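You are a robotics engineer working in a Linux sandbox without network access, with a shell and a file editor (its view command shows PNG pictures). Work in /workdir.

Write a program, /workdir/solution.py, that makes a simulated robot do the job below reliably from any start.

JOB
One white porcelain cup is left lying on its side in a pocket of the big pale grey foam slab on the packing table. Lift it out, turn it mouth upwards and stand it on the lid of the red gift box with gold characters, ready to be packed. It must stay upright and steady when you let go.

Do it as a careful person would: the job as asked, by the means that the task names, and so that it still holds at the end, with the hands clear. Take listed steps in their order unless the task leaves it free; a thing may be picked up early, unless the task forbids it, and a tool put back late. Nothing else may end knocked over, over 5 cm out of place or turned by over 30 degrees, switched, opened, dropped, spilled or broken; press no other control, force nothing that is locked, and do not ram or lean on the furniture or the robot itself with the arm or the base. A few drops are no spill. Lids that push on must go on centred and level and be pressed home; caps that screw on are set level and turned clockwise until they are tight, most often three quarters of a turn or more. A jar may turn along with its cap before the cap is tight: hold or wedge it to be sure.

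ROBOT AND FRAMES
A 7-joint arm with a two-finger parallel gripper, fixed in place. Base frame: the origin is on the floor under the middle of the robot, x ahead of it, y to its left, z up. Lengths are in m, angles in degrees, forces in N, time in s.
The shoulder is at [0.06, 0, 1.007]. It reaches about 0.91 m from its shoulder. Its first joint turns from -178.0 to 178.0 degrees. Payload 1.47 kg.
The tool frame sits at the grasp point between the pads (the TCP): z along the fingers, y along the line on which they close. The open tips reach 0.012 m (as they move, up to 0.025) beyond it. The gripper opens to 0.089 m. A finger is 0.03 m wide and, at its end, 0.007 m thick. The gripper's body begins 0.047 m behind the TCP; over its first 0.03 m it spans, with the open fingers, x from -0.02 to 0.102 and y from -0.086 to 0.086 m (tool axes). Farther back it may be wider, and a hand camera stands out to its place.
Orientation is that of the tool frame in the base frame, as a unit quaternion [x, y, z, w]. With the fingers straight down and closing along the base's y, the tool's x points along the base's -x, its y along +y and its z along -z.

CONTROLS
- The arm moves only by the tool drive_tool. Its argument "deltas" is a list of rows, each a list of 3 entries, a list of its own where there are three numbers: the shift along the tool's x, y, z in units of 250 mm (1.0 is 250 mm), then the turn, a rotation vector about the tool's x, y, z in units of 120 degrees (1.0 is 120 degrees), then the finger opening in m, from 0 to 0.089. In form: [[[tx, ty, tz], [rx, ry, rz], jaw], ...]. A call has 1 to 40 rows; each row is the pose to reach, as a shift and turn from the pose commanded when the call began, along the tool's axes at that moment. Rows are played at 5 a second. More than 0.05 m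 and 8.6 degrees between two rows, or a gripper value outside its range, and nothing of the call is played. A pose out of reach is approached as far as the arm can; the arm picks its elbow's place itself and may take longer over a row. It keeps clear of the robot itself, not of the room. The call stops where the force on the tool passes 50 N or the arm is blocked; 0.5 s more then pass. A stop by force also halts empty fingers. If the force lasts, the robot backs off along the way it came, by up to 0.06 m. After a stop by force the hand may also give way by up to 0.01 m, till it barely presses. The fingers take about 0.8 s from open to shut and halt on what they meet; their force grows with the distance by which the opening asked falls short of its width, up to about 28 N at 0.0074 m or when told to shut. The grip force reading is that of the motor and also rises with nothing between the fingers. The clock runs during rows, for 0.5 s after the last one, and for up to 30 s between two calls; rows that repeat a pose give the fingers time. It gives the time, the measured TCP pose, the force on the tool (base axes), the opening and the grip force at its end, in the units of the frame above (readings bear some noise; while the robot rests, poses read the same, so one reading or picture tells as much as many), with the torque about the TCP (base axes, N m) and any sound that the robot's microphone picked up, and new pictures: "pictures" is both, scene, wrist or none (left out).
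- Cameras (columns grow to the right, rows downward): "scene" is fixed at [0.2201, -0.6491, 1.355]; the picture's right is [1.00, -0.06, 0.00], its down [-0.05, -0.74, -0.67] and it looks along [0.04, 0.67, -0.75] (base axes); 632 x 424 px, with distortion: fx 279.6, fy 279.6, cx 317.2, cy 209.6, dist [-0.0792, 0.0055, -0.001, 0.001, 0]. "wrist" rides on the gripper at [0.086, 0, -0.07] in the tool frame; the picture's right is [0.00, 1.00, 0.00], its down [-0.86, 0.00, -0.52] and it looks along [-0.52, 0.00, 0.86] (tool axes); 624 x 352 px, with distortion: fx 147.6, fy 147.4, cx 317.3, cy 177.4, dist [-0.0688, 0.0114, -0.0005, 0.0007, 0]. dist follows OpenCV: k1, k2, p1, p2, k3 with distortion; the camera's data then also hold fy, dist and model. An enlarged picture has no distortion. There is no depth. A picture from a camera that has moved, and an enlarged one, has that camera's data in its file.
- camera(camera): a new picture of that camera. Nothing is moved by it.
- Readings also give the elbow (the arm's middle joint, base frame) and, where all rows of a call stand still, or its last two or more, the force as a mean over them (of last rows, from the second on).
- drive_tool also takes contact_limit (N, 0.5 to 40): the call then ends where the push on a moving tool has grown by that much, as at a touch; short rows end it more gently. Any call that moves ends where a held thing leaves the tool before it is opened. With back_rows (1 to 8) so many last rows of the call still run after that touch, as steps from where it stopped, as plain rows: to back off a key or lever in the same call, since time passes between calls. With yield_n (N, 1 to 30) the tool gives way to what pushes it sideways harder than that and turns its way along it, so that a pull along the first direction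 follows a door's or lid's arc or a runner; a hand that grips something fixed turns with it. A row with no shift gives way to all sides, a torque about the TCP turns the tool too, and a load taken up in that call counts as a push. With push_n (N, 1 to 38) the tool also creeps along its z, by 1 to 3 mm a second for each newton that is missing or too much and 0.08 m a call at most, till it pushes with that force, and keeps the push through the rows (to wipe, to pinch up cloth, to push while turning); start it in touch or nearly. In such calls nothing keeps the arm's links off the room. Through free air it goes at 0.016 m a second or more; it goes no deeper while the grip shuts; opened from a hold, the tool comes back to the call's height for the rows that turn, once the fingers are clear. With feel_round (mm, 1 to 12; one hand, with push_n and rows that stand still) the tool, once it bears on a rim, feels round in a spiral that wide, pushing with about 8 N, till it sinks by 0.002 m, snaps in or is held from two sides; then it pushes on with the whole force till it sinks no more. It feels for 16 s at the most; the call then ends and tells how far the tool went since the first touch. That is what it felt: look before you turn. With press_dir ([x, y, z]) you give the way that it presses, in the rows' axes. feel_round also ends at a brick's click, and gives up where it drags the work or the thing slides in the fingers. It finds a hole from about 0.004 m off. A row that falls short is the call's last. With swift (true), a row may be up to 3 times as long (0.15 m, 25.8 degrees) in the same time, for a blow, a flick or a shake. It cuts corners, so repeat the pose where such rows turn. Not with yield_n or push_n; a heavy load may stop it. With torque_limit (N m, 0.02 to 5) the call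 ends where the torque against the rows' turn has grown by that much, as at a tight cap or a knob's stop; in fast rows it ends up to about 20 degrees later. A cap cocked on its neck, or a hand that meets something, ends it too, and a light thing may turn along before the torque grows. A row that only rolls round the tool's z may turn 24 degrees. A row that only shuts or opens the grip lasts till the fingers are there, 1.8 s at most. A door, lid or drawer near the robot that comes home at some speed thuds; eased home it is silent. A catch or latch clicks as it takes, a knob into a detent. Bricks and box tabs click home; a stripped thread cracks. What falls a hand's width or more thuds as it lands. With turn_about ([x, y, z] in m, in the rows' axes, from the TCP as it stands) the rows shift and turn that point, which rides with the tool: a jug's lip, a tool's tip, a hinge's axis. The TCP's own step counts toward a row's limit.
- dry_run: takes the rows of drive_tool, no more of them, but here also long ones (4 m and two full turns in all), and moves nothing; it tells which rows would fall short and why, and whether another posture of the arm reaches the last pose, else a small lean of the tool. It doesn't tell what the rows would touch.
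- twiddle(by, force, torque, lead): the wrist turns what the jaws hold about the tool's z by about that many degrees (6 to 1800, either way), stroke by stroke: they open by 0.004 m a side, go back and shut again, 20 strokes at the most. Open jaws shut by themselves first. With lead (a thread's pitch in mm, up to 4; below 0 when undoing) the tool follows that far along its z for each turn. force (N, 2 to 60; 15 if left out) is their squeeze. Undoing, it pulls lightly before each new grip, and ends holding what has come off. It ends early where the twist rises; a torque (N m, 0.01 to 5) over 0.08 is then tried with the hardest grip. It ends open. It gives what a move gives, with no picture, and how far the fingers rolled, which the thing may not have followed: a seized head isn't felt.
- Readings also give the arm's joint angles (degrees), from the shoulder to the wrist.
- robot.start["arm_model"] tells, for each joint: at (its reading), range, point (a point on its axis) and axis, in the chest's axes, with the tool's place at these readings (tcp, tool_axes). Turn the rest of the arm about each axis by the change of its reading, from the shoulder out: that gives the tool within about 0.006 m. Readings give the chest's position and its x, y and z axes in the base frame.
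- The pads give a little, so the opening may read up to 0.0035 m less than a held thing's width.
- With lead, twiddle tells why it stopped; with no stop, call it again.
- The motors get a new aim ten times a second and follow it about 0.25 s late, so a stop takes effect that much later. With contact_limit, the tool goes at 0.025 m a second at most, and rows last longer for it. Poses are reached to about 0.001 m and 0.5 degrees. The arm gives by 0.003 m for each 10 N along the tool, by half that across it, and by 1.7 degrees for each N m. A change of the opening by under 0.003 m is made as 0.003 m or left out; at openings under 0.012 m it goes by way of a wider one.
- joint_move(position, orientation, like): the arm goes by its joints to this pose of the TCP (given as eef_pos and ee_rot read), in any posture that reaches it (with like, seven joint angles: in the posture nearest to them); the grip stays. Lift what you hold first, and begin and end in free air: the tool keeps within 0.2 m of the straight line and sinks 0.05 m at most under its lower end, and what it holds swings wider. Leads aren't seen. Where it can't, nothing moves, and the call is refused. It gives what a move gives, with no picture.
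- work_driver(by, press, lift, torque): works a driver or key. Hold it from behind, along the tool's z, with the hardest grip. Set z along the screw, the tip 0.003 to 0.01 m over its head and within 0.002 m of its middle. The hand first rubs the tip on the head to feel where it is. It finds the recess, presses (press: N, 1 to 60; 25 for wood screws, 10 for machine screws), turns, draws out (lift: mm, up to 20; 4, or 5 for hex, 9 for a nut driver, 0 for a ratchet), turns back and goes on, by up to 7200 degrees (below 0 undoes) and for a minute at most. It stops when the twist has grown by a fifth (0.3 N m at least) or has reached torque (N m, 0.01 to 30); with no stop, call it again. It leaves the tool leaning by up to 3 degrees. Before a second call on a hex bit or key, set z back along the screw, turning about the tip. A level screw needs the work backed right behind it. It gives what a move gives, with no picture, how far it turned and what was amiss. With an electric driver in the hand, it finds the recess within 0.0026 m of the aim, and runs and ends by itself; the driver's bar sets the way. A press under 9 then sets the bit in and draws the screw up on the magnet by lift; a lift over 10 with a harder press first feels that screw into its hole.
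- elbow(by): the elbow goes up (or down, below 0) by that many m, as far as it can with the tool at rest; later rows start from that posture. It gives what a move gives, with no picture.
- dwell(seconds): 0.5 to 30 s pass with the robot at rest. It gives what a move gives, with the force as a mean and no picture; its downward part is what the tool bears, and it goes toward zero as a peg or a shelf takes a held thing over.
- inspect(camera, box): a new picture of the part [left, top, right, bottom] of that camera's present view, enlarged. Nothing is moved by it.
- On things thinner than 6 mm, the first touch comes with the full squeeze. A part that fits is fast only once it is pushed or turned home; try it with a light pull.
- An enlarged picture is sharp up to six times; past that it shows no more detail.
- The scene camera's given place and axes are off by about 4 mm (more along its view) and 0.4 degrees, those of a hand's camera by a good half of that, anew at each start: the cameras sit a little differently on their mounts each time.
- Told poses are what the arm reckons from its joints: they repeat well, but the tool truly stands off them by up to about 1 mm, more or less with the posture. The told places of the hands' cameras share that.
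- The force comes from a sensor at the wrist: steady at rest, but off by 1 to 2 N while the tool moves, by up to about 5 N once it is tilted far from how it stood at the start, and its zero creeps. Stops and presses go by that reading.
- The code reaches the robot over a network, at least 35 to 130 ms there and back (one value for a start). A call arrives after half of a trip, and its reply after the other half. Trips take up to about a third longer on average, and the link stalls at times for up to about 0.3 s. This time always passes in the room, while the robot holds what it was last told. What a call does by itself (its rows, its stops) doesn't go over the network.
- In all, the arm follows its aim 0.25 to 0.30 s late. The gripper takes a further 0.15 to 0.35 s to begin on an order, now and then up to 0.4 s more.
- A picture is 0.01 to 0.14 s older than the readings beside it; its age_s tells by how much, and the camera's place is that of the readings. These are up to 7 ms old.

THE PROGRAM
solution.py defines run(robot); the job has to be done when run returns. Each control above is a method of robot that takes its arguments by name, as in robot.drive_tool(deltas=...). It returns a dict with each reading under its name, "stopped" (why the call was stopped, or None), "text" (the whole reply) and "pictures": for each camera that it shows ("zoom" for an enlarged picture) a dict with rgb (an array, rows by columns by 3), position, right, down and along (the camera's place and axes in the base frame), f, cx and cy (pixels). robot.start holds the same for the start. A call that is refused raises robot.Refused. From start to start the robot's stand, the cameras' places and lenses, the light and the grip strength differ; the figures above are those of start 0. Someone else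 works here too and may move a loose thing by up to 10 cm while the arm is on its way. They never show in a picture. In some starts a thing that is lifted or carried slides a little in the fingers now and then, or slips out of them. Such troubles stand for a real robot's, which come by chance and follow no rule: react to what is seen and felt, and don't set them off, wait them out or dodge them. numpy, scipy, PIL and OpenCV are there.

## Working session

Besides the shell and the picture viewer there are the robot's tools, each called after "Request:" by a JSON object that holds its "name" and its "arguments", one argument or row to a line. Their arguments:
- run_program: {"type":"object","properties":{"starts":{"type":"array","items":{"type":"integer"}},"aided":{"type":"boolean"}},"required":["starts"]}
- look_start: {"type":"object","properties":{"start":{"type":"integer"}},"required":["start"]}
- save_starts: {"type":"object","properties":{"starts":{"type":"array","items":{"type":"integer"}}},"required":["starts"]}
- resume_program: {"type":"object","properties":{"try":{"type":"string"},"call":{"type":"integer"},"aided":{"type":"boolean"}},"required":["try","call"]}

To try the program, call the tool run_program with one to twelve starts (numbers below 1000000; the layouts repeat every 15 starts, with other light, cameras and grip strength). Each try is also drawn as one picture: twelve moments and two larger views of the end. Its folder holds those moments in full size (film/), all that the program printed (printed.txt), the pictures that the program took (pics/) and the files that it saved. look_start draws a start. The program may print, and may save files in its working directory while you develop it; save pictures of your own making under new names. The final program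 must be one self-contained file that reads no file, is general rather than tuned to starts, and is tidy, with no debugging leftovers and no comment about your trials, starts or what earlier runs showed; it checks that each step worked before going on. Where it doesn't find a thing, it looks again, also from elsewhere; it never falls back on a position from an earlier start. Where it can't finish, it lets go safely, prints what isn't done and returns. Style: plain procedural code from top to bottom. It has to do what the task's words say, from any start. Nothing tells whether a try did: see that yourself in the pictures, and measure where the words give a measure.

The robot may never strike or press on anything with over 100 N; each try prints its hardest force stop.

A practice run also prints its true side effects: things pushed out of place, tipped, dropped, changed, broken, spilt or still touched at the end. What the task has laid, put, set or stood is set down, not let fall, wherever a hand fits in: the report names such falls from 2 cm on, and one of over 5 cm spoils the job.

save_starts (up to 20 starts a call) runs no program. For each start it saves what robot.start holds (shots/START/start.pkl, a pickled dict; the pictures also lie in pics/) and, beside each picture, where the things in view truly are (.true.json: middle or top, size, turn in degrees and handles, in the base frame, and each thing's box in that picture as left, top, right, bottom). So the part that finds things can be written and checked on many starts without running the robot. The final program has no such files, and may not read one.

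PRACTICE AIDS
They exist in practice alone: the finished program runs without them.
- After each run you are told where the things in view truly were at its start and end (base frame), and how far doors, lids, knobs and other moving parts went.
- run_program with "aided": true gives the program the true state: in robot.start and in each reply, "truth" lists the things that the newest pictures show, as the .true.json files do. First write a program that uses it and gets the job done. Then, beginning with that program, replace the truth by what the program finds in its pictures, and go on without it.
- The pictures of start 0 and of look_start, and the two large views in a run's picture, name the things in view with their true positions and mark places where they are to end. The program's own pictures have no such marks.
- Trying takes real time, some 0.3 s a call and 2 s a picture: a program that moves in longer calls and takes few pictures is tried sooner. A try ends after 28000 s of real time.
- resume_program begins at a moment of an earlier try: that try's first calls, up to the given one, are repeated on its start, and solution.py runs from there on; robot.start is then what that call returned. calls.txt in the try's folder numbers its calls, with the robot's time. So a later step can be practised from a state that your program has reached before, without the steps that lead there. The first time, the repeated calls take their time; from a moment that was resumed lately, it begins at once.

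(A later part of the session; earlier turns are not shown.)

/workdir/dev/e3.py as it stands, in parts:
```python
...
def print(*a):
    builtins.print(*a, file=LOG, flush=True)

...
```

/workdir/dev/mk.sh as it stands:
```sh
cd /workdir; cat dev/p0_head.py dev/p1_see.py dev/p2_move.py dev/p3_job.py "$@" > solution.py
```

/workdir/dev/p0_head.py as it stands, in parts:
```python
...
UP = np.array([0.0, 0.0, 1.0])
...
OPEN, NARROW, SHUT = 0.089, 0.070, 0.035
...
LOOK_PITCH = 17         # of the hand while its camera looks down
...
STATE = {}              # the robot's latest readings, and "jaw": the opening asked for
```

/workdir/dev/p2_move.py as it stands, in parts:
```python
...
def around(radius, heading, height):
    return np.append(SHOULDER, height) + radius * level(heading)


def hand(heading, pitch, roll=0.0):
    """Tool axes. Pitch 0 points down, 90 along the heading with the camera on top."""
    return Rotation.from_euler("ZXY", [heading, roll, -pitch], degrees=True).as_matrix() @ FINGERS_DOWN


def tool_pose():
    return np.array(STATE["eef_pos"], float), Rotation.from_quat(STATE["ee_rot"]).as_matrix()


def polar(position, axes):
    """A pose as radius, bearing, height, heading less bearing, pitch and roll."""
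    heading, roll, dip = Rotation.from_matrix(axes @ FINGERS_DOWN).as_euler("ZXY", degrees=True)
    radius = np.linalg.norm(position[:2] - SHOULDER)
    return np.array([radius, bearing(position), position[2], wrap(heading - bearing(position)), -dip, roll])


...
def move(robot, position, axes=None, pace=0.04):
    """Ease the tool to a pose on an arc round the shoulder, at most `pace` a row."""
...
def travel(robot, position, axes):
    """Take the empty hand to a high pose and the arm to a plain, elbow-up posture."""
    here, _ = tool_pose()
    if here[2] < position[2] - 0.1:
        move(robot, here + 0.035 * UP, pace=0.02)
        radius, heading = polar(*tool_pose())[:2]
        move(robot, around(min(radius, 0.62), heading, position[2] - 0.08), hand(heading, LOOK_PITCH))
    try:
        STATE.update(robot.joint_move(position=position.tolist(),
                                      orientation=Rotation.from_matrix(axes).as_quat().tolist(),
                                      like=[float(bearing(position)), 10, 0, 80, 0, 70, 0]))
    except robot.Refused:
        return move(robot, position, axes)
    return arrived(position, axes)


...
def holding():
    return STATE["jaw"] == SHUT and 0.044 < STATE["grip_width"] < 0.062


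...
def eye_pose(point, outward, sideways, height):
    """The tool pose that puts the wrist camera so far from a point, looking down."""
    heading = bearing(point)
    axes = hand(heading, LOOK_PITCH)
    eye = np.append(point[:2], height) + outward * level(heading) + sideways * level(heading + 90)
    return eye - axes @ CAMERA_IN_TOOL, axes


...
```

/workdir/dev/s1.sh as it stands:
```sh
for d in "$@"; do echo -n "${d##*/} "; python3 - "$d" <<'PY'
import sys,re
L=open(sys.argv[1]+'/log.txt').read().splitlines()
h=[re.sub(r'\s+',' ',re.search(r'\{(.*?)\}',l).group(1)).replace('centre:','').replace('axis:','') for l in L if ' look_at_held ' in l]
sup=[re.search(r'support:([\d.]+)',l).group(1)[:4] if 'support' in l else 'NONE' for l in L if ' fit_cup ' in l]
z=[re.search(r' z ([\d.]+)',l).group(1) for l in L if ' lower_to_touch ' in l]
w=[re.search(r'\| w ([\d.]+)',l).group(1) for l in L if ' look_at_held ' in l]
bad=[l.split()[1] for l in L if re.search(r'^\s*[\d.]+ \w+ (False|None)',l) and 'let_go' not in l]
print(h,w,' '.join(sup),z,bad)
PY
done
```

Request:
{"name": "run_program", "arguments": {
  "starts": [0,1,2,3,4,5,7,8],
  "aided": true
}}

```text
start 0: the program ran to its end; ended at 95 s after 52 calls; force stops 0; side effects: none; picture: runs/017_start0/film.png
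truly, at the start (base frame, m): porcelain cup middle [0.721, -0.259, 0.803], turned 115.0 degrees; small gift box lid middle [0.41, -0.622, 0.837], turned -135.0 degrees; foam insert middle [0.655, -0.309, 0.778], turned -45.0 degrees
truly, at the end (base frame, m): porcelain cup middle [0.413, -0.628, 0.867], turned -29.0 degrees; small gift box lid middle [0.41, -0.622, 0.837], turned -135.0 degrees; small gift box middle [0.41, -0.622, 0.798], turned -135.0 degrees; tasting bowl middle [0.495, -0.764, 0.773], turned -135.0 degrees; pressed tea button middle [0.583, -0.661, 0.761], turned -135.0 degrees; tea dish middle [0.594, -0.65, 0.759], turned -135.0 degrees; pressed tea button middle [0.605, -0.64, 0.761], turned -135.0 degrees; tea cup middle [0.566, -0.919, 0.767], turned -135.0 degrees; dial middle [0.071, -0.849, 0.798], turned to 0.0 degrees (shut 0.0, open 355.0)
truly, parts that move: tea scale tare button slides from 0 (shut) to 2 (open) mm: -0 at the start, -0 to -0 on the way, -0 at the end; dial turns from 0 (shut) to 355 (open) degrees: 0 at the start, 0 to 0 on the way, 0 at the end
Done: the cup stands mouth up on the lid.

start 1: the program ran to its end; ended at 74 s after 42 calls; force stops 0; side effects: none; picture: runs/017_start1/film.png
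truly, at the start (base frame, m): porcelain cup middle [0.685, -0.224, 0.803], turned 115.0 degrees; small gift box lid middle [0.375, -0.587, 0.837], turned -135.0 degrees; foam insert middle [0.62, -0.273, 0.778], turned -45.0 degrees
truly, at the end (base frame, m): porcelain cup middle [0.376, -0.589, 0.867], turned -30.0 degrees; small gift box lid middle [0.375, -0.587, 0.837], turned -135.0 degrees; small gift box middle [0.375, -0.587, 0.798], turned -135.0 degrees; tasting bowl middle [0.46, -0.728, 0.773], turned -135.0 degrees; pressed tea button middle [0.548, -0.626, 0.761], turned -135.0 degrees; tea dish middle [0.559, -0.615, 0.759], turned -135.0 degrees; pressed tea button middle [0.569, -0.604, 0.761], turned -135.0 degrees; dial middle [0.036, -0.813, 0.798], turned to 0.0 degrees (shut 0.0, open 355.0); foam insert middle [0.62, -0.273, 0.778], turned -45.0 degrees; tea cup middle [0.531, -0.884, 0.767], turned -135.0 degrees
truly, parts that move: tea scale tare button slides from 0 (shut) to 2 (open) mm: -0 at the start, -0 to -0 on the way, -0 at the end; dial turns from 0 (shut) to 355 (open) degrees: 0 at the start, 0 to 0 on the way, 0 at the end; turntable key slides from 0 (shut) to 2 (open) mm: -0 at the start, -0 to -0 on the way, -0 at the end
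Done: the cup stands mouth up on the lid.

start 2: the program ran to its end; ended at 85 s after 51 calls; force stops 0; side effects: none; picture: runs/017_start2/film.png
truly, at the start (base frame, m): porcelain cup middle [0.65, -0.259, 0.803], turned 115.0 degrees; small gift box lid middle [0.34, -0.622, 0.837], turned -135.0 degrees
truly, at the end (base frame, m): porcelain cup middle [0.342, -0.622, 0.867], turned -31.0 degrees; small gift box lid middle [0.34, -0.622, 0.837], turned -135.0 degrees; tasting bowl middle [0.424, -0.764, 0.773], turned -135.0 degrees; pressed tea button middle [0.513, -0.661, 0.761], turned -135.0 degrees; tea dish middle [0.523, -0.65, 0.759], turned -135.0 degrees; pressed tea button middle [0.534, -0.64, 0.761], turned -135.0 degrees; tea cup middle [0.495, -0.919, 0.767], turned -135.0 degrees; foam insert middle [0.584, -0.309, 0.778], turned -45.0 degrees; worn gift box lid middle [0.666, -0.81, 0.82], turned -133.0 degrees; dial middle [0.0, -0.849, 0.798], turned to 0.0 degrees (shut 0.0, open 355.0)
truly, parts that move: tea scale tare button slides from 0 (shut) to 2 (open) mm: -0 at the start, -0 to -0 on the way, -0 at the end; dial turns from 0 (shut) to 355 (open) degrees: 0 at the start, 0 to 0 on the way, 0 at the end
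Done: the cup stands mouth up on the lid.

start 3: the program ran to its end; ended at 94 s after 51 calls; force stops 0; side effects: none; picture: runs/017_start3/film.png
truly, at the start (base frame, m): porcelain cup middle [0.721, -0.259, 0.803], turned 115.0 degrees; small gift box lid middle [0.41, -0.622, 0.837], turned -135.0 degrees
truly, at the end (base frame, m): porcelain cup middle [0.416, -0.621, 0.867], turned -30.0 degrees; small gift box lid middle [0.41, -0.622, 0.837], turned -135.0 degrees; tasting bowl middle [0.495, -0.764, 0.773], turned -135.0 degrees; pressed tea button middle [0.583, -0.661, 0.761], turned -135.0 degrees; tea dish middle [0.594, -0.65, 0.759], turned -135.0 degrees; pressed tea button middle [0.605, -0.64, 0.761], turned -135.0 degrees; foam insert middle [0.654, -0.308, 0.778], turned -45.0 degrees; tea cup middle [0.566, -0.919, 0.767], turned -135.0 degrees
truly, parts that move: tea scale tare button slides from 0 (shut) to 2 (open) mm: -0 at the start, -0 to -0 on the way, -0 at the end; dial turns from 0 (shut) to 355 (open) degrees: 0 at the start, 0 to 0 on the way, 0 at the end; turntable key slides from 0 (shut) to 2 (open) mm: -0 at the start, -0 to -0 on the way, -0 at the end
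Done: the cup stands mouth up on the lid.

start 4: the program ran to its end; ended at 98 s after 60 calls; force stops 0; side effects: none; picture: runs/017_start4/film.png
truly, at the start (base frame, m): porcelain cup middle [0.685, -0.224, 0.803], turned 115.0 degrees; small gift box lid middle [0.375, -0.587, 0.837], turned -135.0 degrees; foam insert middle [0.62, -0.273, 0.778], turned -45.0 degrees
truly, at the end (base frame, m): porcelain cup middle [0.37, -0.595, 0.867], turned -29.0 degrees; small gift box lid middle [0.375, -0.587, 0.837], turned -135.0 degrees; small gift box middle [0.375, -0.587, 0.798], turned -135.0 degrees; tasting bowl middle [0.46, -0.728, 0.773], turned -135.0 degrees; pressed tea button middle [0.548, -0.626, 0.761], turned -135.0 degrees; tea dish middle [0.559, -0.615, 0.759], turned -135.0 degrees; pressed tea button middle [0.569, -0.604, 0.761], turned -135.0 degrees; dial middle [0.036, -0.813, 0.798], turned to 0.0 degrees (shut 0.0, open 355.0); tea cup middle [0.531, -0.884, 0.767], turned -135.0 degrees
truly, parts that move: tea scale tare button slides from 0 (shut) to 2 (open) mm: -0 at the start, -0 to -0 on the way, -0 at the end; dial turns from 0 (shut) to 355 (open) degrees: 0 at the start, 0 to 0 on the way, 0 at the end; turntable key slides from 0 (shut) to 2 (open) mm: -0 at the start, -0 to -0 on the way, -0 at the end
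Done: the cup stands mouth up on the lid.

start 5: the program ran to its end; ended at 77 s after 46 calls; force stops 0; side effects: none; picture: runs/017_start5/film.png
truly, at the start (base frame, m): porcelain cup middle [0.65, -0.259, 0.803], turned 115.0 degrees; small gift box lid middle [0.34, -0.622, 0.837], turned -135.0 degrees; small gift box middle [0.34, -0.622, 0.798], turned -135.0 degrees
truly, at the end (base frame, m): porcelain cup middle [0.338, -0.619, 0.867], turned -30.0 degrees; small gift box lid middle [0.34, -0.622, 0.837], turned -135.0 degrees; tasting bowl middle [0.424, -0.764, 0.773], turned -135.0 degrees; pressed tea button middle [0.513, -0.661, 0.761], turned -135.0 degrees; tea dish middle [0.523, -0.65, 0.759], turned -135.0 degrees; pressed tea button middle [0.534, -0.64, 0.761], turned -135.0 degrees; foam insert middle [0.584, -0.309, 0.778], turned -45.0 degrees; tea cup middle [0.495, -0.919, 0.767], turned -135.0 degrees; dial middle [0.0, -0.849, 0.798], turned to 0.0 degrees (shut 0.0, open 355.0)
truly, parts that move: tea scale tare button slides from 0 (shut) to 2 (open) mm: -0 at the start, -0 to -0 on the way, -0 at the end; dial turns from 0 (shut) to 355 (open) degrees: 0 at the start, 0 to 0 on the way, 0 at the end
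Done: the cup stands mouth up on the lid.

start 7: the program ran to its end; ended at 211 s after 125 calls; force stops 0; side effects: none; picture: runs/017_start7/film.png
truly, at the start (base frame, m): porcelain cup middle [0.685, -0.224, 0.803], turned 115.0 degrees; small gift box lid middle [0.375, -0.587, 0.837], turned -135.0 degrees; small gift box middle [0.375, -0.587, 0.798], turned -135.0 degrees
truly, at the end (base frame, m): porcelain cup middle [0.378, -0.59, 0.867], turned -30.0 degrees; small gift box lid middle [0.375, -0.587, 0.837], turned -135.0 degrees; small gift box middle [0.375, -0.587, 0.798], turned -135.0 degrees; tasting bowl middle [0.46, -0.728, 0.773], turned -135.0 degrees; pressed tea button middle [0.548, -0.626, 0.761], turned -135.0 degrees; tea dish middle [0.559, -0.615, 0.759], turned -135.0 degrees; pressed tea button middle [0.569, -0.604, 0.761], turned -135.0 degrees; tea cup middle [0.531, -0.884, 0.767], turned -135.0 degrees; worn gift box lid middle [0.701, -0.775, 0.82], turned -133.0 degrees
truly, parts that move: tea scale tare button slides from 0 (shut) to 2 (open) mm: -0 at the start, -0 to -0 on the way, -0 at the end; dial turns from 0 (shut) to 355 (open) degrees: 0 at the start, 0 to 0 on the way, 0 at the end
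Done: the cup stands mouth up on the lid.

start 8: the program ran to its end; ended at 96 s after 50 calls; force stops 0; side effects: none; picture: runs/017_start8/film.png
truly, at the start (base frame, m): porcelain cup middle [0.65, -0.259, 0.803], turned 115.0 degrees; small gift box lid middle [0.34, -0.622, 0.837], turned -135.0 degrees; foam insert middle [0.585, -0.309, 0.778], turned -45.0 degrees
truly, at the end (base frame, m): porcelain cup middle [0.333, -0.617, 0.867], turned -31.0 degrees; small gift box lid middle [0.34, -0.622, 0.837], turned -135.0 degrees; tasting bowl middle [0.424, -0.764, 0.773], turned -135.0 degrees; pressed tea button middle [0.513, -0.661, 0.761], turned -135.0 degrees; tea dish middle [0.523, -0.65, 0.759], turned -135.0 degrees; pressed tea button middle [0.534, -0.64, 0.761], turned -135.0 degrees; foam insert middle [0.585, -0.309, 0.778], turned -45.0 degrees; dial middle [0.0, -0.849, 0.798], turned to 0.0 degrees (shut 0.0, open 355.0)
truly, parts that move: tea scale tare button slides from 0 (shut) to 2 (open) mm: -0 at the start, -0 to -0 on the way, -0 at the end; turntable key slides from 0 (shut) to 2 (open) mm: -0 at the start, -0 to -0 on the way, -0 at the end; dial turns from 0 (shut) to 355 (open) degrees: 0 at the start, 0 to 0 on the way, 0 at the end; turntable plate turns from 0 (shut) to 360 (open) degrees: -0 at the start, -0 to -0 on the way, -0 at the end
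Done: the cup stands mouth up on the lid.
```

```bash
cd /workdir && sh dev/s1.sh runs/017_* | cut -c1-330; grep -E "FAULT|JOINTS" runs/017_*/log.txt; cut -c1-230 runs/017_start7/log.txt | sed -n '1,200p' | grep -v -E "cream|measure_slab|pick_up|look_at_held"
```

```text
017_start0 ['[-0.013 0.002 0.02 ] [ 0.993 -0.007 -0.121]', '[-0.007 -0. 0.021] [ 0.984 0.038 -0.173]'] ['0.054', '0.054'] 0.89 0.94 0.87 0.71 0.85 ['0.8221', '0.8803'] ['box_in_place']
017_start1 ['[-0.016 0. 0.027] [ 0.996 -0.005 -0.094]', '[-0.015 0.001 0.027] [ 0.995 0.007 -0.1 ]'] ['0.054', '0.054'] 0.93 0.97 0.86 0.69 0.87 ['0.8235', '0.8822'] []
017_start2 ['[-0.015 0.001 0.022] [ 0.995 -0.017 -0.099]', '[-0.014 0.002 0.014] [ 0.986 -0.045 -0.159]'] ['0.054', '0.054'] 0.86 0.93 0.86 0.80 0.91 ['0.8211', '0.8801'] []
017_start3 ['[-0.016 -0.002 0.021] [ 0.994 -0.003 -0.111]', '[-0.017 -0.002 0.023] [ 0.987 0.002 -0.16 ]'] ['0.054', '0.054'] 0.92 0.95 0.85 0.71 0.89 ['0.8233', '0.886'] ['box_in_place']
017_start4 ['[-0.016 -0.001 0.022] [ 0.996 -0.018 -0.093]', '[-0.017 -0.002 0.024] [ 0.993 0.003 -0.12 ]'] ['0.0539', '0.0539'] 0.90 NONE 0.91 0.94 0.86 0.72 0.91 ['0.8215', '0.8862'] ['fit_cup', 'pick_up']
017_start5 ['[-0.016 0. 0.026] [ 0.994 -0.021 -0.105]', '[-0.008 0.001 0.022] [ 0.978 -0.03 -0.205]'] ['0.0541', '0.0541'] 0.86 0.96 0.86 0.81 0.91 ['0.8229', '0.8761'] []
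017_start7 ['[-0.014 -0. 0.02 ] [ 0.996 0.01 -0.084]', '[-0.013 -0. 0.015] [ 0.931 -0.005 -0.365]', '[-0.013 -0. 0.015] [ 0.941 -0.006 -0.339]'] ['0.0539', '0.0542', '0.0542'] 0.88 0.95 0.88 NONE NONE 0.88 0.91 0.92 0.85 0.94 ['0.8225', '0.9018', '0.8891', '0.8882'] ['box_in_place', 'move', 'carry_to_box', 'move', 'move', 'put_b
017_start8 ['[-0.016 0.001 0.027] [ 0.996 -0.007 -0.092]', '[-0.014 0.002 0.032] [ 0.969 0.008 -0.247]'] ['0.0541', '0.0541'] 0.88 0.92 0.84 0.71 0.91 ['0.824', '0.8837'] ['box_in_place']
runs/017_start0/log.txt:FAULT box+
runs/017_start0/log.txt:JOINTS [-84  52  16 107 -33 -58   2] [ 0.1  -0.26  1.15]
runs/017_start1/log.txt:FAULT blank
runs/017_start1/log.txt:JOINTS [-63  47 -14 116 -31 -75  18] [ 0.16 -0.23  1.17]
runs/017_start2/log.txt:FAULT nobox
runs/017_start2/log.txt:JOINTS [-61  53 -24 108 -33 -76  29] [ 0.17 -0.24  1.14]
runs/017_start3/log.txt:FAULT box-
runs/017_start3/log.txt:JOINTS [-82  51  14 108 -31 -59   2] [ 0.11 -0.25  1.15]
runs/017_start4/log.txt:FAULT cupoff
runs/017_start4/log.txt:JOINTS [-67  48 -11 115 -32 -73  18] [ 0.15 -0.23  1.17]
runs/017_start5/log.txt:FAULT nospot
runs/017_start5/log.txt:JOINTS [-57  53 -30 109 -32 -78  33] [ 0.18 -0.23  1.15]
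runs/017_start7/log.txt:FAULT boxin
runs/017_start7/log.txt:JOINTS [  52  -56 -110  105 -171    9  116] [-0.06 -0.23  1.15]
runs/017_start8/log.txt:FAULT boxout
runs/017_start8/log.txt:JOINTS [-84  49   4 113 -39 -69   9] [ 0.09 -0.25  1.16]
  2.9 travel True | w 0.0887 z 1.0778 Fz 0.4 cpu 0.0  ([0.685, -0.224, 0.803], 84)
  5.5 fit_box [ 0.374 -0.589  0.851 45.178] | w 0.0887 z 1.0782 Fz 0.3 cpu 0.3  ([0.685, -0.224, 0.803], 84)
FAULT boxin
 12.9 fit_cup {centre:[ 0.686 -0.225  0.808] axis:[0.708 0.703 0.072] support:0.888} | w 0.0887 z 0.9092 Fz 0.2 cpu 2.7  ([0.685, -0.224, 0.803], 84)
 19.6 fit_cup {centre:[ 0.688 -0.222  0.809] axis:[0.699 0.709 0.093] support:0.951} | w 0.0887 z 0.8636 Fz 0.1 cpu 0.3  ([0.685, -0.224, 0.803], 84)
 34.2 lower_to_touch True | w 0.0701 z 0.8225 Fz 2.3 cpu 0.0  ([0.685, -0.224, 0.801], 84)
 38.3 fit_cup {centre:[ 0.687 -0.223  0.842] axis:[0.711 0.699 0.081] support:0.881} | w 0.0539 z 0.8614 Fz -0.4 cpu 0.3  ([0.686, -0.224, 0.837], 85)
 57.7 box_in_place False | w 0.0539 z 0.9225 Fz 2.0 cpu 0.0  ([0.317, -0.519, 0.904], 1)
 66.1 travel True | w 0.0539 z 1.1294 Fz 0.1 cpu 0.0  ([0.339, -0.384, 1.102], 68)
 68.7 fit_box [ 0.374 -0.586  0.841 44.801] | w 0.0539 z 1.1288 Fz 0.4 cpu 0.5  ([0.195, -0.456, 1.101], 68)
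 73.2 move False | w 0.0539 z 0.957 Fz 0.3 cpu 0.0 ([-63.4, 66.2, -67.4, 27.2, -113.9, -81.4, 162.9], None, '[ 0.251 -0.642  0.921]') ([0.243, -0.601, 0.928], 64)
 73.2 carry_to_box None | w 0.0539 z 0.957 Fz 0.3 cpu 0.6  ([0.243, -0.601, 0.928], 64)
 79.1 move False | w 0.0539 z 0.9506 Fz 0.3 cpu 0.0 ([-46.5, 70.2, -81.4, 23.1, -99.8, -84.5, 164.3], None, '[ 0.676 -0.207  0.941]') ([0.422, -0.517, 0.922], 64)
 80.8 move False | w 0.0539 z 0.9481 Fz 0.1 cpu 0.0 ([-47.5, 71.1, -83.6, 20.0, -96.7, -85.4, 164.2], None, '[ 0.697 -0.214  0.861]') ([0.428, -0.511, 0.919], 64)
 95.1 lower_to_touch True | w 0.0539 z 0.9018 Fz 1.3 cpu 0.0  ([0.429, -0.511, 0.873], 64)
100.0 let_go None | w 0.0781 z 0.947 Fz 0.4 cpu 0.0  ([0.43, -0.51, 0.873], 63)
100.0 put_back None | w 0.0781 z 0.947 Fz 0.4 cpu 0.1  ([0.43, -0.51, 0.873], 63)
102.5 move False | w 0.0887 z 0.9818 Fz 0.5 cpu 0.0 ([-42.8, 67.3, -84.9, 28.7, -98.1, -87.8, 159.9], None, '[ 0.422 -0.503  0.998]') ([0.43, -0.51, 0.873], 63)
107.9 travel True | w 0.0887 z 1.0778 Fz 0.2 cpu 0.0  ([0.43, -0.51, 0.873], 63)
110.5 fit_box [ 0.375 -0.588  0.85  45.104] | w 0.0887 z 1.0775 Fz 0.3 cpu 0.4  ([0.43, -0.51, 0.873], 63)
114.0 travel True | w 0.0887 z 1.0885 Fz 0.5 cpu 0.0  ([0.43, -0.51, 0.873], 63)
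125.0 fit_cup None | w 0.0887 z 0.9092 Fz 0.6 cpu 6.4  ([0.43, -0.51, 0.873], 63)
135.7 travel True | w 0.0887 z 1.0889 Fz 0.6 cpu 0.0  ([0.43, -0.51, 0.873], 63)
141.1 travel True | w 0.0887 z 1.0878 Fz 0.5 cpu 0.0  ([0.43, -0.51, 0.873], 63)
151.8 fit_cup None | w 0.0887 z 0.9076 Fz 0.7 cpu 6.2  ([0.43, -0.51, 0.873], 63)
163.3 fit_cup {centre:[ 0.43  -0.51   0.877] axis:[ 0.562 -0.693  0.451] support:0.884} | w 0.0887 z 0.9856 Fz 0.7 cpu 6.7  ([0.43, -0.51, 0.873], 63)
171.8 fit_cup {centre:[ 0.432 -0.513  0.878] axis:[ 0.593 -0.69   0.415] support:0.917} | w 0.0887 z 0.9351 Fz 0.2 cpu 0.6  ([0.43, -0.51, 0.873], 63)
179.5 lower_to_touch False | w 0.0701 z 0.8891 Fz 0.3 cpu 0.0  ([0.43, -0.51, 0.873], 63)
183.0 fit_cup {centre:[ 0.43  -0.511  0.894] axis:[ 0.589 -0.719  0.37 ] support:0.922} | w 0.0542 z 0.9092 Fz -0.3 cpu 0.5  ([0.429, -0.51, 0.892], 63)
192.6 box_in_place True | w 0.0542 z 0.9249 Fz 1.8 cpu 0.0  ([0.376, -0.591, 0.905], 5)
192.6 carry_to_box [ 0.375 -0.588  0.85  45.104] | w 0.0542 z 0.9249 Fz 1.8 cpu 0.0  ([0.376, -0.591, 0.905], 5)
JOINTS [  52  -56 -110  105 -171    9  116] [-0.06 -0.23  1.15]
192.6 fit_cup {centre:[ 0.374 -0.589  0.908] axis:[ 0.021 -0.019  1.   ] support:0.856} | w 0.0542 z 0.9249 Fz 1.8 cpu 0.5  ([0.376, -0.591, 0.905], 5)
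203.6 lower_to_touch True | w 0.0542 z 0.8882 Fz 2.9 cpu 0.0  ([0.376, -0.589, 0.868], 6)
208.7 let_go None | w 0.0781 z 0.9332 Fz 2.1 cpu 0.0  ([0.378, -0.59, 0.867], 0)
208.7 set_down [ 0.375 -0.588  0.871] | w 0.0781 z 0.9332 Fz 2.1 cpu 0.6  ([0.378, -0.59, 0.867], 0)
210.8 fit_cup {centre:[ 0.375 -0.588  0.872] axis:[-0.003  0.013  1.   ] support:0.945} | w 0.0887 z 1.0032 Fz 2.3 cpu 1.2  ([0.378, -0.59, 0.867], 0)
210.8 stays_standing True | w 0.0887 z 1.0032 Fz 2.3 cpu 1.2  ([0.378, -0.59, 0.867], 0)
```

```bash
cd /workdir && sed -n '28,50p' runs/017_start7/calls.txt | cut -c1-200; ls runs/017_start7 runs/017_start7/pics | head -30; python3 -c "
import json;d=json.load(open('runs/017_start7/pics/000_wrist.json'));print(d.keys())"
```

```text
28 49.8 s drive_tool
29 57.7 s drive_tool
30 57.8 s camera
31 59.4 s drive_tool
32 63.8 s drive_tool
33 66.1 s drive_tool
34 66.2 s inspect
35 66.3 s camera
36 68.7 s drive_tool
37 68.8 s inspect
38 68.9 s camera
39 73.2 s drive_tool
40 74.2 s dwell
41 75.3 s drive_tool
42 79.1 s drive_tool
43 80.8 s drive_tool
44 81.8 s dwell
45 90.5 s drive_tool
46 92.7 s drive_tool
47 93.8 s dwell
48 95.1 s drive_tool
49 96.5 s drive_tool
50 98.0 s drive_tool
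runs/017_start7:
calls.txt
data.pkl
film
film.png
log.txt
pics
printed.txt
solution.py

runs/017_start7/pics:
000_scene.json
000_scene.png
000_wrist.json
000_wrist.png
002_zoom.json
002_zoom.png
003_wrist.json
003_wrist.png
006_zoom.json
006_zoom.png
007_wrist.json
007_wrist.png
008_scene.json
008_scene.png
010_zoom.json
010_zoom.png
012_zoom.json
012_zoom.png
015_zoom.json
dict_keys(['position', 'right', 'down', 'along', 'f', 'cx', 'cy', 'fy', 'dist', 'model', 'age_s'])
```

```bash
cd /workdir && for i in 0 3 7 8; do echo "start $i: $(grep joint_move runs/017_start$i/calls.txt | tr '\n' ';')"; done; cat > dev/x2.py <<'E'

def J(tag):
    print(tag, np.round(STATE["joint angles"]).astype(int), np.round(polar(*tool_pose()), 2).tolist(), np.round(STATE["elbow"], 2), STATE["t"], STATE["grip_width"])
_drive = drive
def drive(robot, poses, **options):
    ok = True
    for k in range(0, len(poses), 6):
        ok = _drive(robot, poses[k:k + 6], **options); J("   ")
    return ok
def run(robot):
    STATE.update(robot.start, jaw=SHUT); STATE.update(robot.dwell(seconds=0.5))
    J("start")
    jm = robot.joint_move
    class R:
        Refused = robot.Refused
        def __getattr__(self, n): return getattr(robot, n)
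        def joint_move(self, **k):
            try:
                r = jm(**k); print("JM", r["text"][:300]); return r
            except robot.Refused as e:
                print("REFUSED", e); raise
    travel(R(), *eye_pose(np.array([0.314, -0.519, 0.85]), -0.04, 0.08, 1.22)); J("end")
E
sh dev/mk.sh dev/x2.py
```

```text
start 0: 1 3.7 s joint_move;31 63.3 s joint_move;
start 3: 1 3.1 s joint_move;30 60.9 s joint_move;
start 7: 1 2.9 s joint_move;54 107.9 s joint_move;61 114.0 s joint_move;75 135.7 s joint_move;81 141.1 s joint_move;
start 8: 1 3.7 s joint_move;29 61.9 s joint_move;
```

Request:
{"name": "resume_program", "arguments": {
  "try": "017_start7",
  "call": 30
}}

```text
start 7: the program ran to its end; ended at 70 s after 8 calls; force stops 0; side effects: white cup is still touched; picture: runs/018_start7/film.png
truly, at the start (base frame, m): porcelain cup middle [0.685, -0.224, 0.803], turned 115.0 degrees; small gift box lid middle [0.375, -0.587, 0.837], turned -135.0 degrees; small gift box middle [0.375, -0.587, 0.798], turned -135.0 degrees
truly, at the end (base frame, m): porcelain cup middle [0.339, -0.385, 1.1], turned -29.0 degrees; small gift box lid middle [0.375, -0.587, 0.837], turned -135.0 degrees; small gift box middle [0.375, -0.587, 0.798], turned -135.0 degrees
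truly, parts that move: tea scale tare button slides from 0 (shut) to 2 (open) mm: -0 at the start, -0 to -0 on the way, -0 at the end; dial turns from 0 (shut) to 355 (open) degrees: 0 at the start, 0 to 0 on the way, 0 at the end
start [-51  45 -31 133 -29 -90  21] [0.56, -64.51, 0.92, 19.68, 84.98, -0.58] [ 0.19 -0.2   1.18] 58.9 0.0539
    [-48  39 -35 135 -32 -87  23] [0.56, -64.54, 0.96, 19.71, 84.98, -0.58] [ 0.18 -0.18  1.21] 60.5 0.0539
    [-38  11 -44 141 -47 -44  31] [0.56, -64.62, 0.99, 13.2, 63.81, -0.27] [ 0.11 -0.09  1.29] 62.4 0.0539
    [ -31   31  -57   77 -142  -60  151] [0.56, -64.43, 1.03, 3.15, 27.5, -0.12] [ 0.19 -0.13  1.24] 64.8 0.0539
    [ -43   45  -56   52 -138  -82  160] [0.56, -64.5, 1.05, 0.19, 17.08, -0.14] [ 0.2  -0.19  1.2 ] 66.5 0.0539
REFUSED it found no way there; nothing moved
    [ -20   32  -65   61 -148  -86  170] [0.49, -55.04, 1.13, -9.38, 16.97, -0.18] [ 0.21 -0.11  1.24] 68.4 0.0539
    [ -19   31  -65   62 -148  -85  170] [0.48, -54.38, 1.13, -9.46, 17.18, 0.27] [ 0.2  -0.1   1.25] 69.5 0.0539
end [ -19   31  -65   62 -148  -85  170] [0.48, -54.38, 1.13, -9.46, 17.18, 0.27] [ 0.2  -0.1   1.25] 69.5 0.0539
```

```bash
cd /workdir && python3 - <<'E'
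p='dev/p2_move.py'; s=open(p).read()
old='''        radius, heading = polar(*tool_pose())[:2]
        move(robot, around(min(radius, 0.62), heading, position[2] - 0.08), hand(heading, LOOK_PITCH))
'''
new='''        radius, heading, _, _, pitch, _ = polar(*tool_pose())
        move(robot, around(min(radius, 0.62), heading, position[2] - 0.08), hand(heading, max(pitch, LOOK_PITCH)))
'''
assert old in s
s=s.replace(old,new).replace("Take the empty hand to a high pose","Take the hand to a high pose")
open(p,'w').write(s)
E
sh dev/mk.sh dev/x2.py
```

```text
(no output)
```

Request:
{"name": "resume_program", "arguments": {
  "try": "017_start7",
  "call": 30
}}

```text
start 7: the program ran to its end; ended at 69 s after 8 calls; force stops 0; side effects: white cup is still touched; picture: runs/019_start7/film.png
truly, at the start (base frame, m): porcelain cup middle [0.685, -0.224, 0.803], turned 115.0 degrees; small gift box lid middle [0.375, -0.587, 0.837], turned -135.0 degrees; small gift box middle [0.375, -0.587, 0.798], turned -135.0 degrees
truly, at the end (base frame, m): porcelain cup middle [0.339, -0.386, 1.101], turned -28.0 degrees; small gift box lid middle [0.375, -0.587, 0.837], turned -135.0 degrees; small gift box middle [0.375, -0.587, 0.798], turned -135.0 degrees
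truly, parts that move: dial turns from 0 (shut) to 355 (open) degrees: 0 at the start, 0 to 0 on the way, 0 at the end
start [-51  45 -31 133 -29 -90  21] [0.56, -64.48, 0.92, 19.65, 84.98, -0.58] [ 0.19 -0.2   1.18] 58.9 0.0539
    [-48  39 -35 135 -32 -87  23] [0.56, -64.52, 0.96, 19.7, 84.98, -0.58] [ 0.18 -0.18  1.21] 60.5 0.0539
    [-30  14 -37 147  -3 -64  10] [0.56, -64.58, 1.05, 0.08, 85.03, 0.12] [ 0.14 -0.08  1.28] 62.4 0.0539
    [-30  14 -37 147  -3 -64   9] [0.56, -64.5, 1.05, -0.01, 85.03, 0.12] [ 0.14 -0.08  1.28] 63.2 0.0539
REFUSED it found no way there; nothing moved
    [-33 -12 -15 144  49 -22 -42] [0.53, -61.24, 1.07, -3.23, 63.32, -0.0] [ 0.04 -0.    1.3 ] 65.2 0.0539
    [-107  -26   44  120   21   52   -7] [0.49, -55.98, 1.12, -8.2, 27.85, -0.17] [0.12 0.08 1.29] 67.7 0.0539
    [-110  -19   47  108   15   68   -2] [0.48, -54.37, 1.13, -9.29, 16.96, 0.38] [0.12 0.05 1.3 ] 69.3 0.0539
end [-110  -19   47  108   15   68   -2] [0.48, -54.37, 1.13, -9.29, 16.96, 0.38] [0.12 0.05 1.3 ] 69.3 0.0539
```

```bash
cd /workdir && python3 - <<'E'
p='dev/p2_move.py'; s=open(p).read()
a=s.index('    here, _ = tool_pose()\n    if here[2] < position[2] - 0.1:'); b=s.index('    try:\n        STATE.update(robot.joint_move')
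s=s[:a]+'''    radius, heading, height, _, pitch, _ = polar(*tool_pose())
    if height < position[2] - 0.1 or pitch > 40:
        move(robot, tool_pose()[0] + 0.035 * UP, pace=0.02)
        # The wrist may flip over unless the hand is in the arm's plane when it swings up or down.
        for dip in (max(pitch, LOOK_PITCH), LOOK_PITCH):
            move(robot, around(min(radius, 0.62), heading, position[2] - 0.08), hand(heading, dip), pace=0.03)
'''+s[b:]
open(p,'w').write(s)
E
sh dev/mk.sh dev/x2.py; grep -n -B1 -A1 camera runs/017_start0/calls.txt | sed -n '8,16p';  grep camera runs/017_start3/calls.txt | tr '\n' ';'; grep camera runs/017_start8/calls.txt | tr '\n' ';'; tail -3 runs/017_start1/calls.txt
```

```text
--
27-27 54.5 s drive_tool
28:28 54.6 s camera
29-29 56.3 s drive_tool
--
32-32 63.4 s inspect
33:33 63.5 s camera
34-34 66.0 s drive_tool
35-35 66.1 s inspect
3 3.3 s camera;6 5.9 s camera;7 6.2 s camera;27 53.7 s camera;32 61.0 s camera;35 63.6 s camera;39 76.2 s camera;3 4.0 s camera;6 6.8 s camera;7 7.2 s camera;26 53.2 s camera;31 62.2 s camera;34 65.0 s camera;38 77.2 s camera;40 71.5 s inspect
41 73.5 s drive_tool
42 73.7 s inspect
```

Request:
{"name": "resume_program", "arguments": {
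  "try": "017_start7",
  "call": 30
}}

```text
start 7: the program ran to its end; ended at 73 s after 9 calls; force stops 0; side effects: white cup is still touched; picture: runs/020_start7/film.png
truly, at the start (base frame, m): porcelain cup middle [0.685, -0.224, 0.803], turned 115.0 degrees; small gift box lid middle [0.375, -0.587, 0.837], turned -135.0 degrees; small gift box middle [0.375, -0.587, 0.798], turned -135.0 degrees
truly, at the end (base frame, m): porcelain cup middle [0.338, -0.385, 1.1], turned -29.0 degrees; small gift box lid middle [0.375, -0.587, 0.837], turned -135.0 degrees; small gift box middle [0.375, -0.587, 0.798], turned -135.0 degrees
truly, parts that move: dial turns from 0 (shut) to 355 (open) degrees: 0 at the start, 0 to 0 on the way, 0 at the end
start [-51  45 -31 133 -29 -90  21] [0.56, -64.48, 0.92, 19.65, 84.98, -0.58] [ 0.19 -0.2   1.18] 58.9 0.0539
    [-48  39 -35 135 -32 -87  23] [0.56, -64.52, 0.96, 19.7, 84.98, -0.58] [ 0.18 -0.18  1.21] 60.5 0.0539
    [-32  16 -37 147  -5 -66  11] [0.56, -64.52, 1.04, 1.11, 85.44, 0.14] [ 0.14 -0.09  1.28] 62.4 0.0539
    [-30  14 -37 147  -3 -63   9] [0.56, -64.45, 1.05, 0.07, 84.74, -0.15] [ 0.14 -0.08  1.28] 63.4 0.0539
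    [-26  -2 -37 147   3 -36  -3] [0.56, -64.47, 1.05, -0.18, 69.92, -0.09] [ 0.08 -0.04  1.3 ] 65.2 0.0539
    [-104  -11   39  131   18   17  -14] [0.56, -64.48, 1.05, 0.03, 41.01, -0.05] [0.1  0.01 1.3 ] 67.4 0.0539
    [-107    1   43  109   -1   52    1] [0.56, -64.38, 1.05, -0.18, 18.87, 0.08] [ 0.08 -0.05  1.3 ] 69.2 0.0539
    [-106    3   43  106   -3   54    2] [0.56, -64.53, 1.05, 0.39, 17.01, -0.07] [ 0.08 -0.06  1.3 ] 70.5 0.0539
JM t: 72.5
eef_pos: [0.3411, -0.3921, 1.1276]
ee_rot: [0.838, -0.525, 0.125, 0.079]
wrist_force: [0.1, 0.2, 0.1]
moment: [-0.02, 0.01, -0.01]
grip_width: 0.0539
gripper_force: 24.4
joint angles: [-51.2, -12.2, -1.4, 108.8, -4.0, 66.7, 12.5]
elbow: [0.0519, 0.0072, 1.304]
chest position: [-0.0002, 0.0, 
end [-51 -12  -1 109  -4  67  12] [0.48, -54.36, 1.13, -9.78, 17.01, -0.07] [0.05 0.01 1.3 ] 72.5 0.0539
```

```bash
cd /workdir && cat > dev/x_fault2.py <<'E'


_M = {95754507: 'b3', 93525435: 'alarm', 101511983: 'b1', 99514915: 'stand', 100522949: 'b2', 103794863: 'b4', 90354066: 'notouch', 83720525: 'boxin', 108798733: 'b5'}; _S = {}
def _once(name):
    if _S.get("mode") == name and not _S.get("used"):
        _S["used"] = True; print("FAULT", name, file=_LOG); return True
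    return False
_fs, _fb, _lt, _bip, _ss = find_slab, find_box, lower_to_touch, box_in_place, stays_standing
def find_slab(robot, pics):
    _k = int(robot.start["pictures"]["scene"]["rgb"].sum())
    _S.setdefault("mode", _M[min(_M, key=lambda k: abs(k - _k))])
    return _fs(robot, pics)
def find_box(robot, pics):
    b = _fb(robot, pics)
    for n, d in (("b1", [-.04, .09, 0, 0]), ("b2", [.015, -.025, 0, 0]), ("b3", [.025, .02, 0, 0]), ("boxin", [-.06, .07, 0, 0]), ("b4", [-.015, .025, 0, 0]), ("b5", [.025, -.04, 0, 0])):
        if _once(n): b = b + d
    return b
def box_in_place(*a):
    return False if _S["mode"] == "alarm" else _bip(*a)
def stays_standing(*a):
    r = _ss(*a)
    return False if _once("stand") else r
def lower_to_touch(robot, z):
    r = _lt(robot, z)
    return False if holding() and _once("notouch") else r
E
sh dev/mk.sh dev/p9_log.py dev/x_fault2.py
```

```text
(no output)
```

Request:
{"name": "run_program", "arguments": {
  "starts": [0,1,2,3,4,5,6,7,8],
  "aided": true
}}

```text
start 0: the program ran to its end; ended at 101 s after 53 calls; force stops 0; side effects: none; picture: runs/021_start0/film.png
truly, at the start (base frame, m): porcelain cup middle [0.721, -0.259, 0.803], turned 115.0 degrees; small gift box lid middle [0.41, -0.622, 0.837], turned -135.0 degrees; foam insert middle [0.655, -0.309, 0.778], turned -45.0 degrees
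truly, at the end (base frame, m): porcelain cup middle [0.414, -0.627, 0.867], turned -31.0 degrees; small gift box lid middle [0.41, -0.622, 0.837], turned -135.0 degrees; small gift box middle [0.41, -0.622, 0.798], turned -135.0 degrees; tasting bowl middle [0.495, -0.764, 0.773], turned -135.0 degrees; pressed tea button middle [0.583, -0.661, 0.761], turned -135.0 degrees; tea dish middle [0.594, -0.65, 0.759], turned -135.0 degrees; pressed tea button middle [0.605, -0.64, 0.761], turned -135.0 degrees; tea cup middle [0.566, -0.919, 0.767], turned -135.0 degrees; dial middle [0.071, -0.849, 0.798], turned to 0.0 degrees (shut 0.0, open 355.0); foam insert middle [0.655, -0.309, 0.778], turned -45.0 degrees
truly, parts that move: tea scale tare button slides from 0 (shut) to 2 (open) mm: -0 at the start, -0 to -0 on the way, -0 at the end; dial turns from 0 (shut) to 355 (open) degrees: 0 at the start, 0 to 0 on the way, 0 at the end
Done: the cup stands mouth up on the lid.

start 1: the program ran to its end; ended at 98 s after 50 calls; force stops 0; side effects: none; picture: runs/021_start1/film.png
truly, at the start (base frame, m): porcelain cup middle [0.685, -0.224, 0.803], turned 115.0 degrees; small gift box lid middle [0.375, -0.587, 0.837], turned -135.0 degrees; foam insert middle [0.62, -0.273, 0.778], turned -45.0 degrees
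truly, at the end (base frame, m): porcelain cup middle [0.375, -0.587, 0.867], turned -30.0 degrees; small gift box lid middle [0.375, -0.587, 0.837], turned -135.0 degrees; small gift box middle [0.375, -0.587, 0.798], turned -135.0 degrees; tasting bowl middle [0.46, -0.728, 0.773], turned -135.0 degrees; pressed tea button middle [0.548, -0.626, 0.761], turned -135.0 degrees; tea dish middle [0.559, -0.615, 0.759], turned -135.0 degrees; pressed tea button middle [0.569, -0.604, 0.761], turned -135.0 degrees; foam insert middle [0.619, -0.274, 0.778], turned -45.0 degrees; dial middle [0.036, -0.813, 0.798], turned to 0.0 degrees (shut 0.0, open 355.0); tea cup middle [0.531, -0.884, 0.767], turned -135.0 degrees
truly, parts that move: tea scale tare button slides from 0 (shut) to 2 (open) mm: -0 at the start, -0 to -0 on the way, -0 at the end; dial turns from 0 (shut) to 355 (open) degrees: 0 at the start, 0 to 0 on the way, 0 at the end; turntable key slides from 0 (shut) to 2 (open) mm: -0 at the start, -0 to -0 on the way, -0 at the end
Done: the cup stands mouth up on the lid.

start 2: the program ran to its end; ended at 101 s after 52 calls; force stops 0; side effects: none; picture: runs/021_start2/film.png
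truly, at the start (base frame, m): porcelain cup middle [0.65, -0.259, 0.803], turned 115.0 degrees; small gift box lid middle [0.34, -0.622, 0.837], turned -135.0 degrees
truly, at the end (base frame, m): porcelain cup middle [0.336, -0.619, 0.867], turned -30.0 degrees; small gift box lid middle [0.34, -0.622, 0.837], turned -135.0 degrees; tasting bowl middle [0.424, -0.764, 0.773], turned -135.0 degrees; pressed tea button middle [0.513, -0.661, 0.761], turned -135.0 degrees; tea dish middle [0.523, -0.65, 0.759], turned -135.0 degrees; pressed tea button middle [0.534, -0.64, 0.761], turned -135.0 degrees; dial middle [0.0, -0.849, 0.798], turned to 0.0 degrees (shut 0.0, open 355.0); foam insert middle [0.584, -0.309, 0.778], turned -45.0 degrees
truly, parts that move: tea scale tare button slides from 0 (shut) to 2 (open) mm: -0 at the start, -0 to -0 on the way, -0 at the end; dial turns from 0 (shut) to 355 (open) degrees: 0 at the start, 0 to 0 on the way, 0 at the end
Done: the cup stands mouth up on the lid.

start 3: the program ran to its end; ended at 107 s after 64 calls; force stops 0; side effects: none; picture: runs/021_start3/film.png
truly, at the start (base frame, m): porcelain cup middle [0.721, -0.259, 0.803], turned 115.0 degrees; small gift box lid middle [0.41, -0.622, 0.837], turned -135.0 degrees
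truly, at the end (base frame, m): porcelain cup middle [0.41, -0.626, 0.867], turned -29.0 degrees; small gift box lid middle [0.41, -0.622, 0.837], turned -135.0 degrees; tasting bowl middle [0.495, -0.764, 0.773], turned -135.0 degrees; pressed tea button middle [0.583, -0.661, 0.761], turned -135.0 degrees; tea dish middle [0.594, -0.65, 0.759], turned -135.0 degrees; pressed tea button middle [0.605, -0.64, 0.761], turned -135.0 degrees
truly, parts that move: tea scale tare button slides from 0 (shut) to 2 (open) mm: -0 at the start, -0 to -0 on the way, -0 at the end; dial turns from 0 (shut) to 355 (open) degrees: 0 at the start, 0 to 0 on the way, 0 at the end; turntable key slides from 0 (shut) to 2 (open) mm: -0 at the start, -0 to -0 on the way, -0 at the end
Done: the cup stands mouth up on the lid.

start 4: the program ran to its end; ended at 72 s after 39 calls; force stops 0; side effects: none; picture: runs/021_start4/film.png
truly, at the start (base frame, m): porcelain cup middle [0.685, -0.224, 0.803], turned 115.0 degrees; small gift box lid middle [0.375, -0.587, 0.837], turned -135.0 degrees; foam insert middle [0.62, -0.273, 0.778], turned -45.0 degrees
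truly, at the end (base frame, m): porcelain cup middle [0.386, -0.621, 0.867], turned -30.0 degrees; small gift box lid middle [0.375, -0.587, 0.837], turned -135.0 degrees; small gift box middle [0.375, -0.587, 0.798], turned -135.0 degrees; tasting bowl middle [0.46, -0.728, 0.773], turned -135.0 degrees; pressed tea button middle [0.548, -0.626, 0.761], turned -135.0 degrees; tea dish middle [0.559, -0.615, 0.759], turned -135.0 degrees; pressed tea button middle [0.569, -0.604, 0.761], turned -135.0 degrees; tea cup middle [0.531, -0.884, 0.767], turned -135.0 degrees; worn gift box lid middle [0.701, -0.775, 0.82], turned -133.0 degrees; dial middle [0.036, -0.813, 0.798], turned to 0.0 degrees (shut 0.0, open 355.0)
truly, parts that move: tea scale tare button slides from 0 (shut) to 2 (open) mm: -0 at the start, -0 to -0 on the way, -0 at the end; dial turns from 0 (shut) to 355 (open) degrees: 0 at the start, 0 to 0 on the way, 0 at the end; turntable key slides from 0 (shut) to 2 (open) mm: -0 at the start, -0 to -0 on the way, -0 at the end
Done: the cup stands mouth up on the lid.

start 5: the program ran to its end; ended at 96 s after 52 calls; force stops 0; side effects: none; picture: runs/021_start5/film.png
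truly, at the start (base frame, m): porcelain cup middle [0.65, -0.259, 0.803], turned 115.0 degrees; small gift box lid middle [0.34, -0.622, 0.837], turned -135.0 degrees; small gift box middle [0.34, -0.622, 0.798], turned -135.0 degrees
truly, at the end (base frame, m): porcelain cup middle [0.34, -0.622, 0.867], turned -30.0 degrees; small gift box lid middle [0.34, -0.622, 0.837], turned -135.0 degrees; tasting bowl middle [0.424, -0.764, 0.773], turned -135.0 degrees; pressed tea button middle [0.513, -0.661, 0.761], turned -135.0 degrees; tea dish middle [0.523, -0.65, 0.759], turned -135.0 degrees; pressed tea button middle [0.534, -0.64, 0.761], turned -135.0 degrees; tea cup middle [0.495, -0.919, 0.767], turned -135.0 degrees; foam insert middle [0.585, -0.309, 0.778], turned -45.0 degrees; dial middle [0.0, -0.849, 0.798], turned to 0.0 degrees (shut 0.0, open 355.0)
truly, parts that move: tea scale tare button slides from 0 (shut) to 2 (open) mm: -0 at the start, -0 to -0 on the way, -0 at the end; dial turns from 0 (shut) to 355 (open) degrees: 0 at the start, 0 to 0 on the way, 0 at the end
Done: the cup stands mouth up on the lid.

start 6: the program ran to its end; ended at 180 s after 89 calls; force stops 0; side effects: none; picture: runs/021_start6/film.png
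truly, at the start (base frame, m): porcelain cup middle [0.721, -0.259, 0.803], turned 115.0 degrees; small gift box lid middle [0.41, -0.622, 0.837], turned -135.0 degrees
truly, at the end (base frame, m): porcelain cup middle [0.409, -0.623, 0.867], turned -30.0 degrees; small gift box lid middle [0.41, -0.622, 0.837], turned -135.0 degrees; tasting bowl middle [0.495, -0.764, 0.773], turned -135.0 degrees; pressed tea button middle [0.583, -0.661, 0.761], turned -135.0 degrees; tea dish middle [0.594, -0.65, 0.759], turned -135.0 degrees; pressed tea button middle [0.605, -0.64, 0.761], turned -135.0 degrees; dial middle [0.071, -0.849, 0.798], turned to 0.0 degrees (shut 0.0, open 355.0)
truly, parts that move: tea scale tare button slides from 0 (shut) to 2 (open) mm: -0 at the start, -0 to -0 on the way, -0 at the end; dial turns from 0 (shut) to 355 (open) degrees: 0 at the start, 0 to 0 on the way, 0 at the end; turntable key slides from 0 (shut) to 2 (open) mm: -0 at the start, -0 to -0 on the way, -0 at the end
Done: the cup stands mouth up on the lid.

start 7: the program ran to its end; ended at 99 s after 52 calls; force stops 0; side effects: none; picture: runs/021_start7/film.png
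truly, at the start (base frame, m): porcelain cup middle [0.685, -0.224, 0.803], turned 115.0 degrees; small gift box lid middle [0.375, -0.587, 0.837], turned -135.0 degrees; small gift box middle [0.375, -0.587, 0.798], turned -135.0 degrees
truly, at the end (base frame, m): porcelain cup middle [0.375, -0.588, 0.867], turned -30.0 degrees; small gift box lid middle [0.375, -0.587, 0.837], turned -135.0 degrees; small gift box middle [0.375, -0.587, 0.798], turned -135.0 degrees; tasting bowl middle [0.46, -0.728, 0.773], turned -135.0 degrees; pressed tea button middle [0.548, -0.626, 0.761], turned -135.0 degrees; tea dish middle [0.559, -0.615, 0.759], turned -135.0 degrees; pressed tea button middle [0.569, -0.604, 0.761], turned -135.0 degrees; dial middle [0.036, -0.813, 0.798], turned to 0.0 degrees (shut 0.0, open 355.0); tea cup middle [0.531, -0.884, 0.767], turned -135.0 degrees; foam insert middle [0.62, -0.274, 0.778], turned -45.0 degrees
truly, parts that move: tea scale tare button slides from 0 (shut) to 2 (open) mm: -0 at the start, -0 to -0 on the way, -0 at the end; dial turns from 0 (shut) to 355 (open) degrees: 0 at the start, 0 to 0 on the way, 0 at the end
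Done: the cup stands mouth up on the lid.

start 8: the program ran to its end; ended at 103 s after 54 calls; force stops 0; side effects: none; picture: runs/021_start8/film.png
truly, at the start (base frame, m): porcelain cup middle [0.65, -0.259, 0.803], turned 115.0 degrees; small gift box lid middle [0.34, -0.622, 0.837], turned -135.0 degrees; foam insert middle [0.585, -0.309, 0.778], turned -45.0 degrees
truly, at the end (base frame, m): porcelain cup middle [0.336, -0.619, 0.867], turned -30.0 degrees; small gift box lid middle [0.34, -0.622, 0.837], turned -135.0 degrees; tasting bowl middle [0.424, -0.764, 0.773], turned -135.0 degrees; pressed tea button middle [0.513, -0.661, 0.761], turned -135.0 degrees; tea dish middle [0.523, -0.65, 0.759], turned -135.0 degrees; pressed tea button middle [0.534, -0.64, 0.761], turned -135.0 degrees; dial middle [0.0, -0.849, 0.798], turned to 0.0 degrees (shut 0.0, open 355.0); foam insert middle [0.585, -0.309, 0.778], turned -45.0 degrees
truly, parts that move: tea scale tare button slides from 0 (shut) to 2 (open) mm: -0 at the start, -0 to -0 on the way, -0 at the end; turntable key slides from 0 (shut) to 2 (open) mm: -0 at the start, -0 to -0 on the way, -0 at the end; dial turns from 0 (shut) to 355 (open) degrees: 0 at the start, 0 to 0 on the way, 0 at the end
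Done: the cup stands mouth up on the lid.
```

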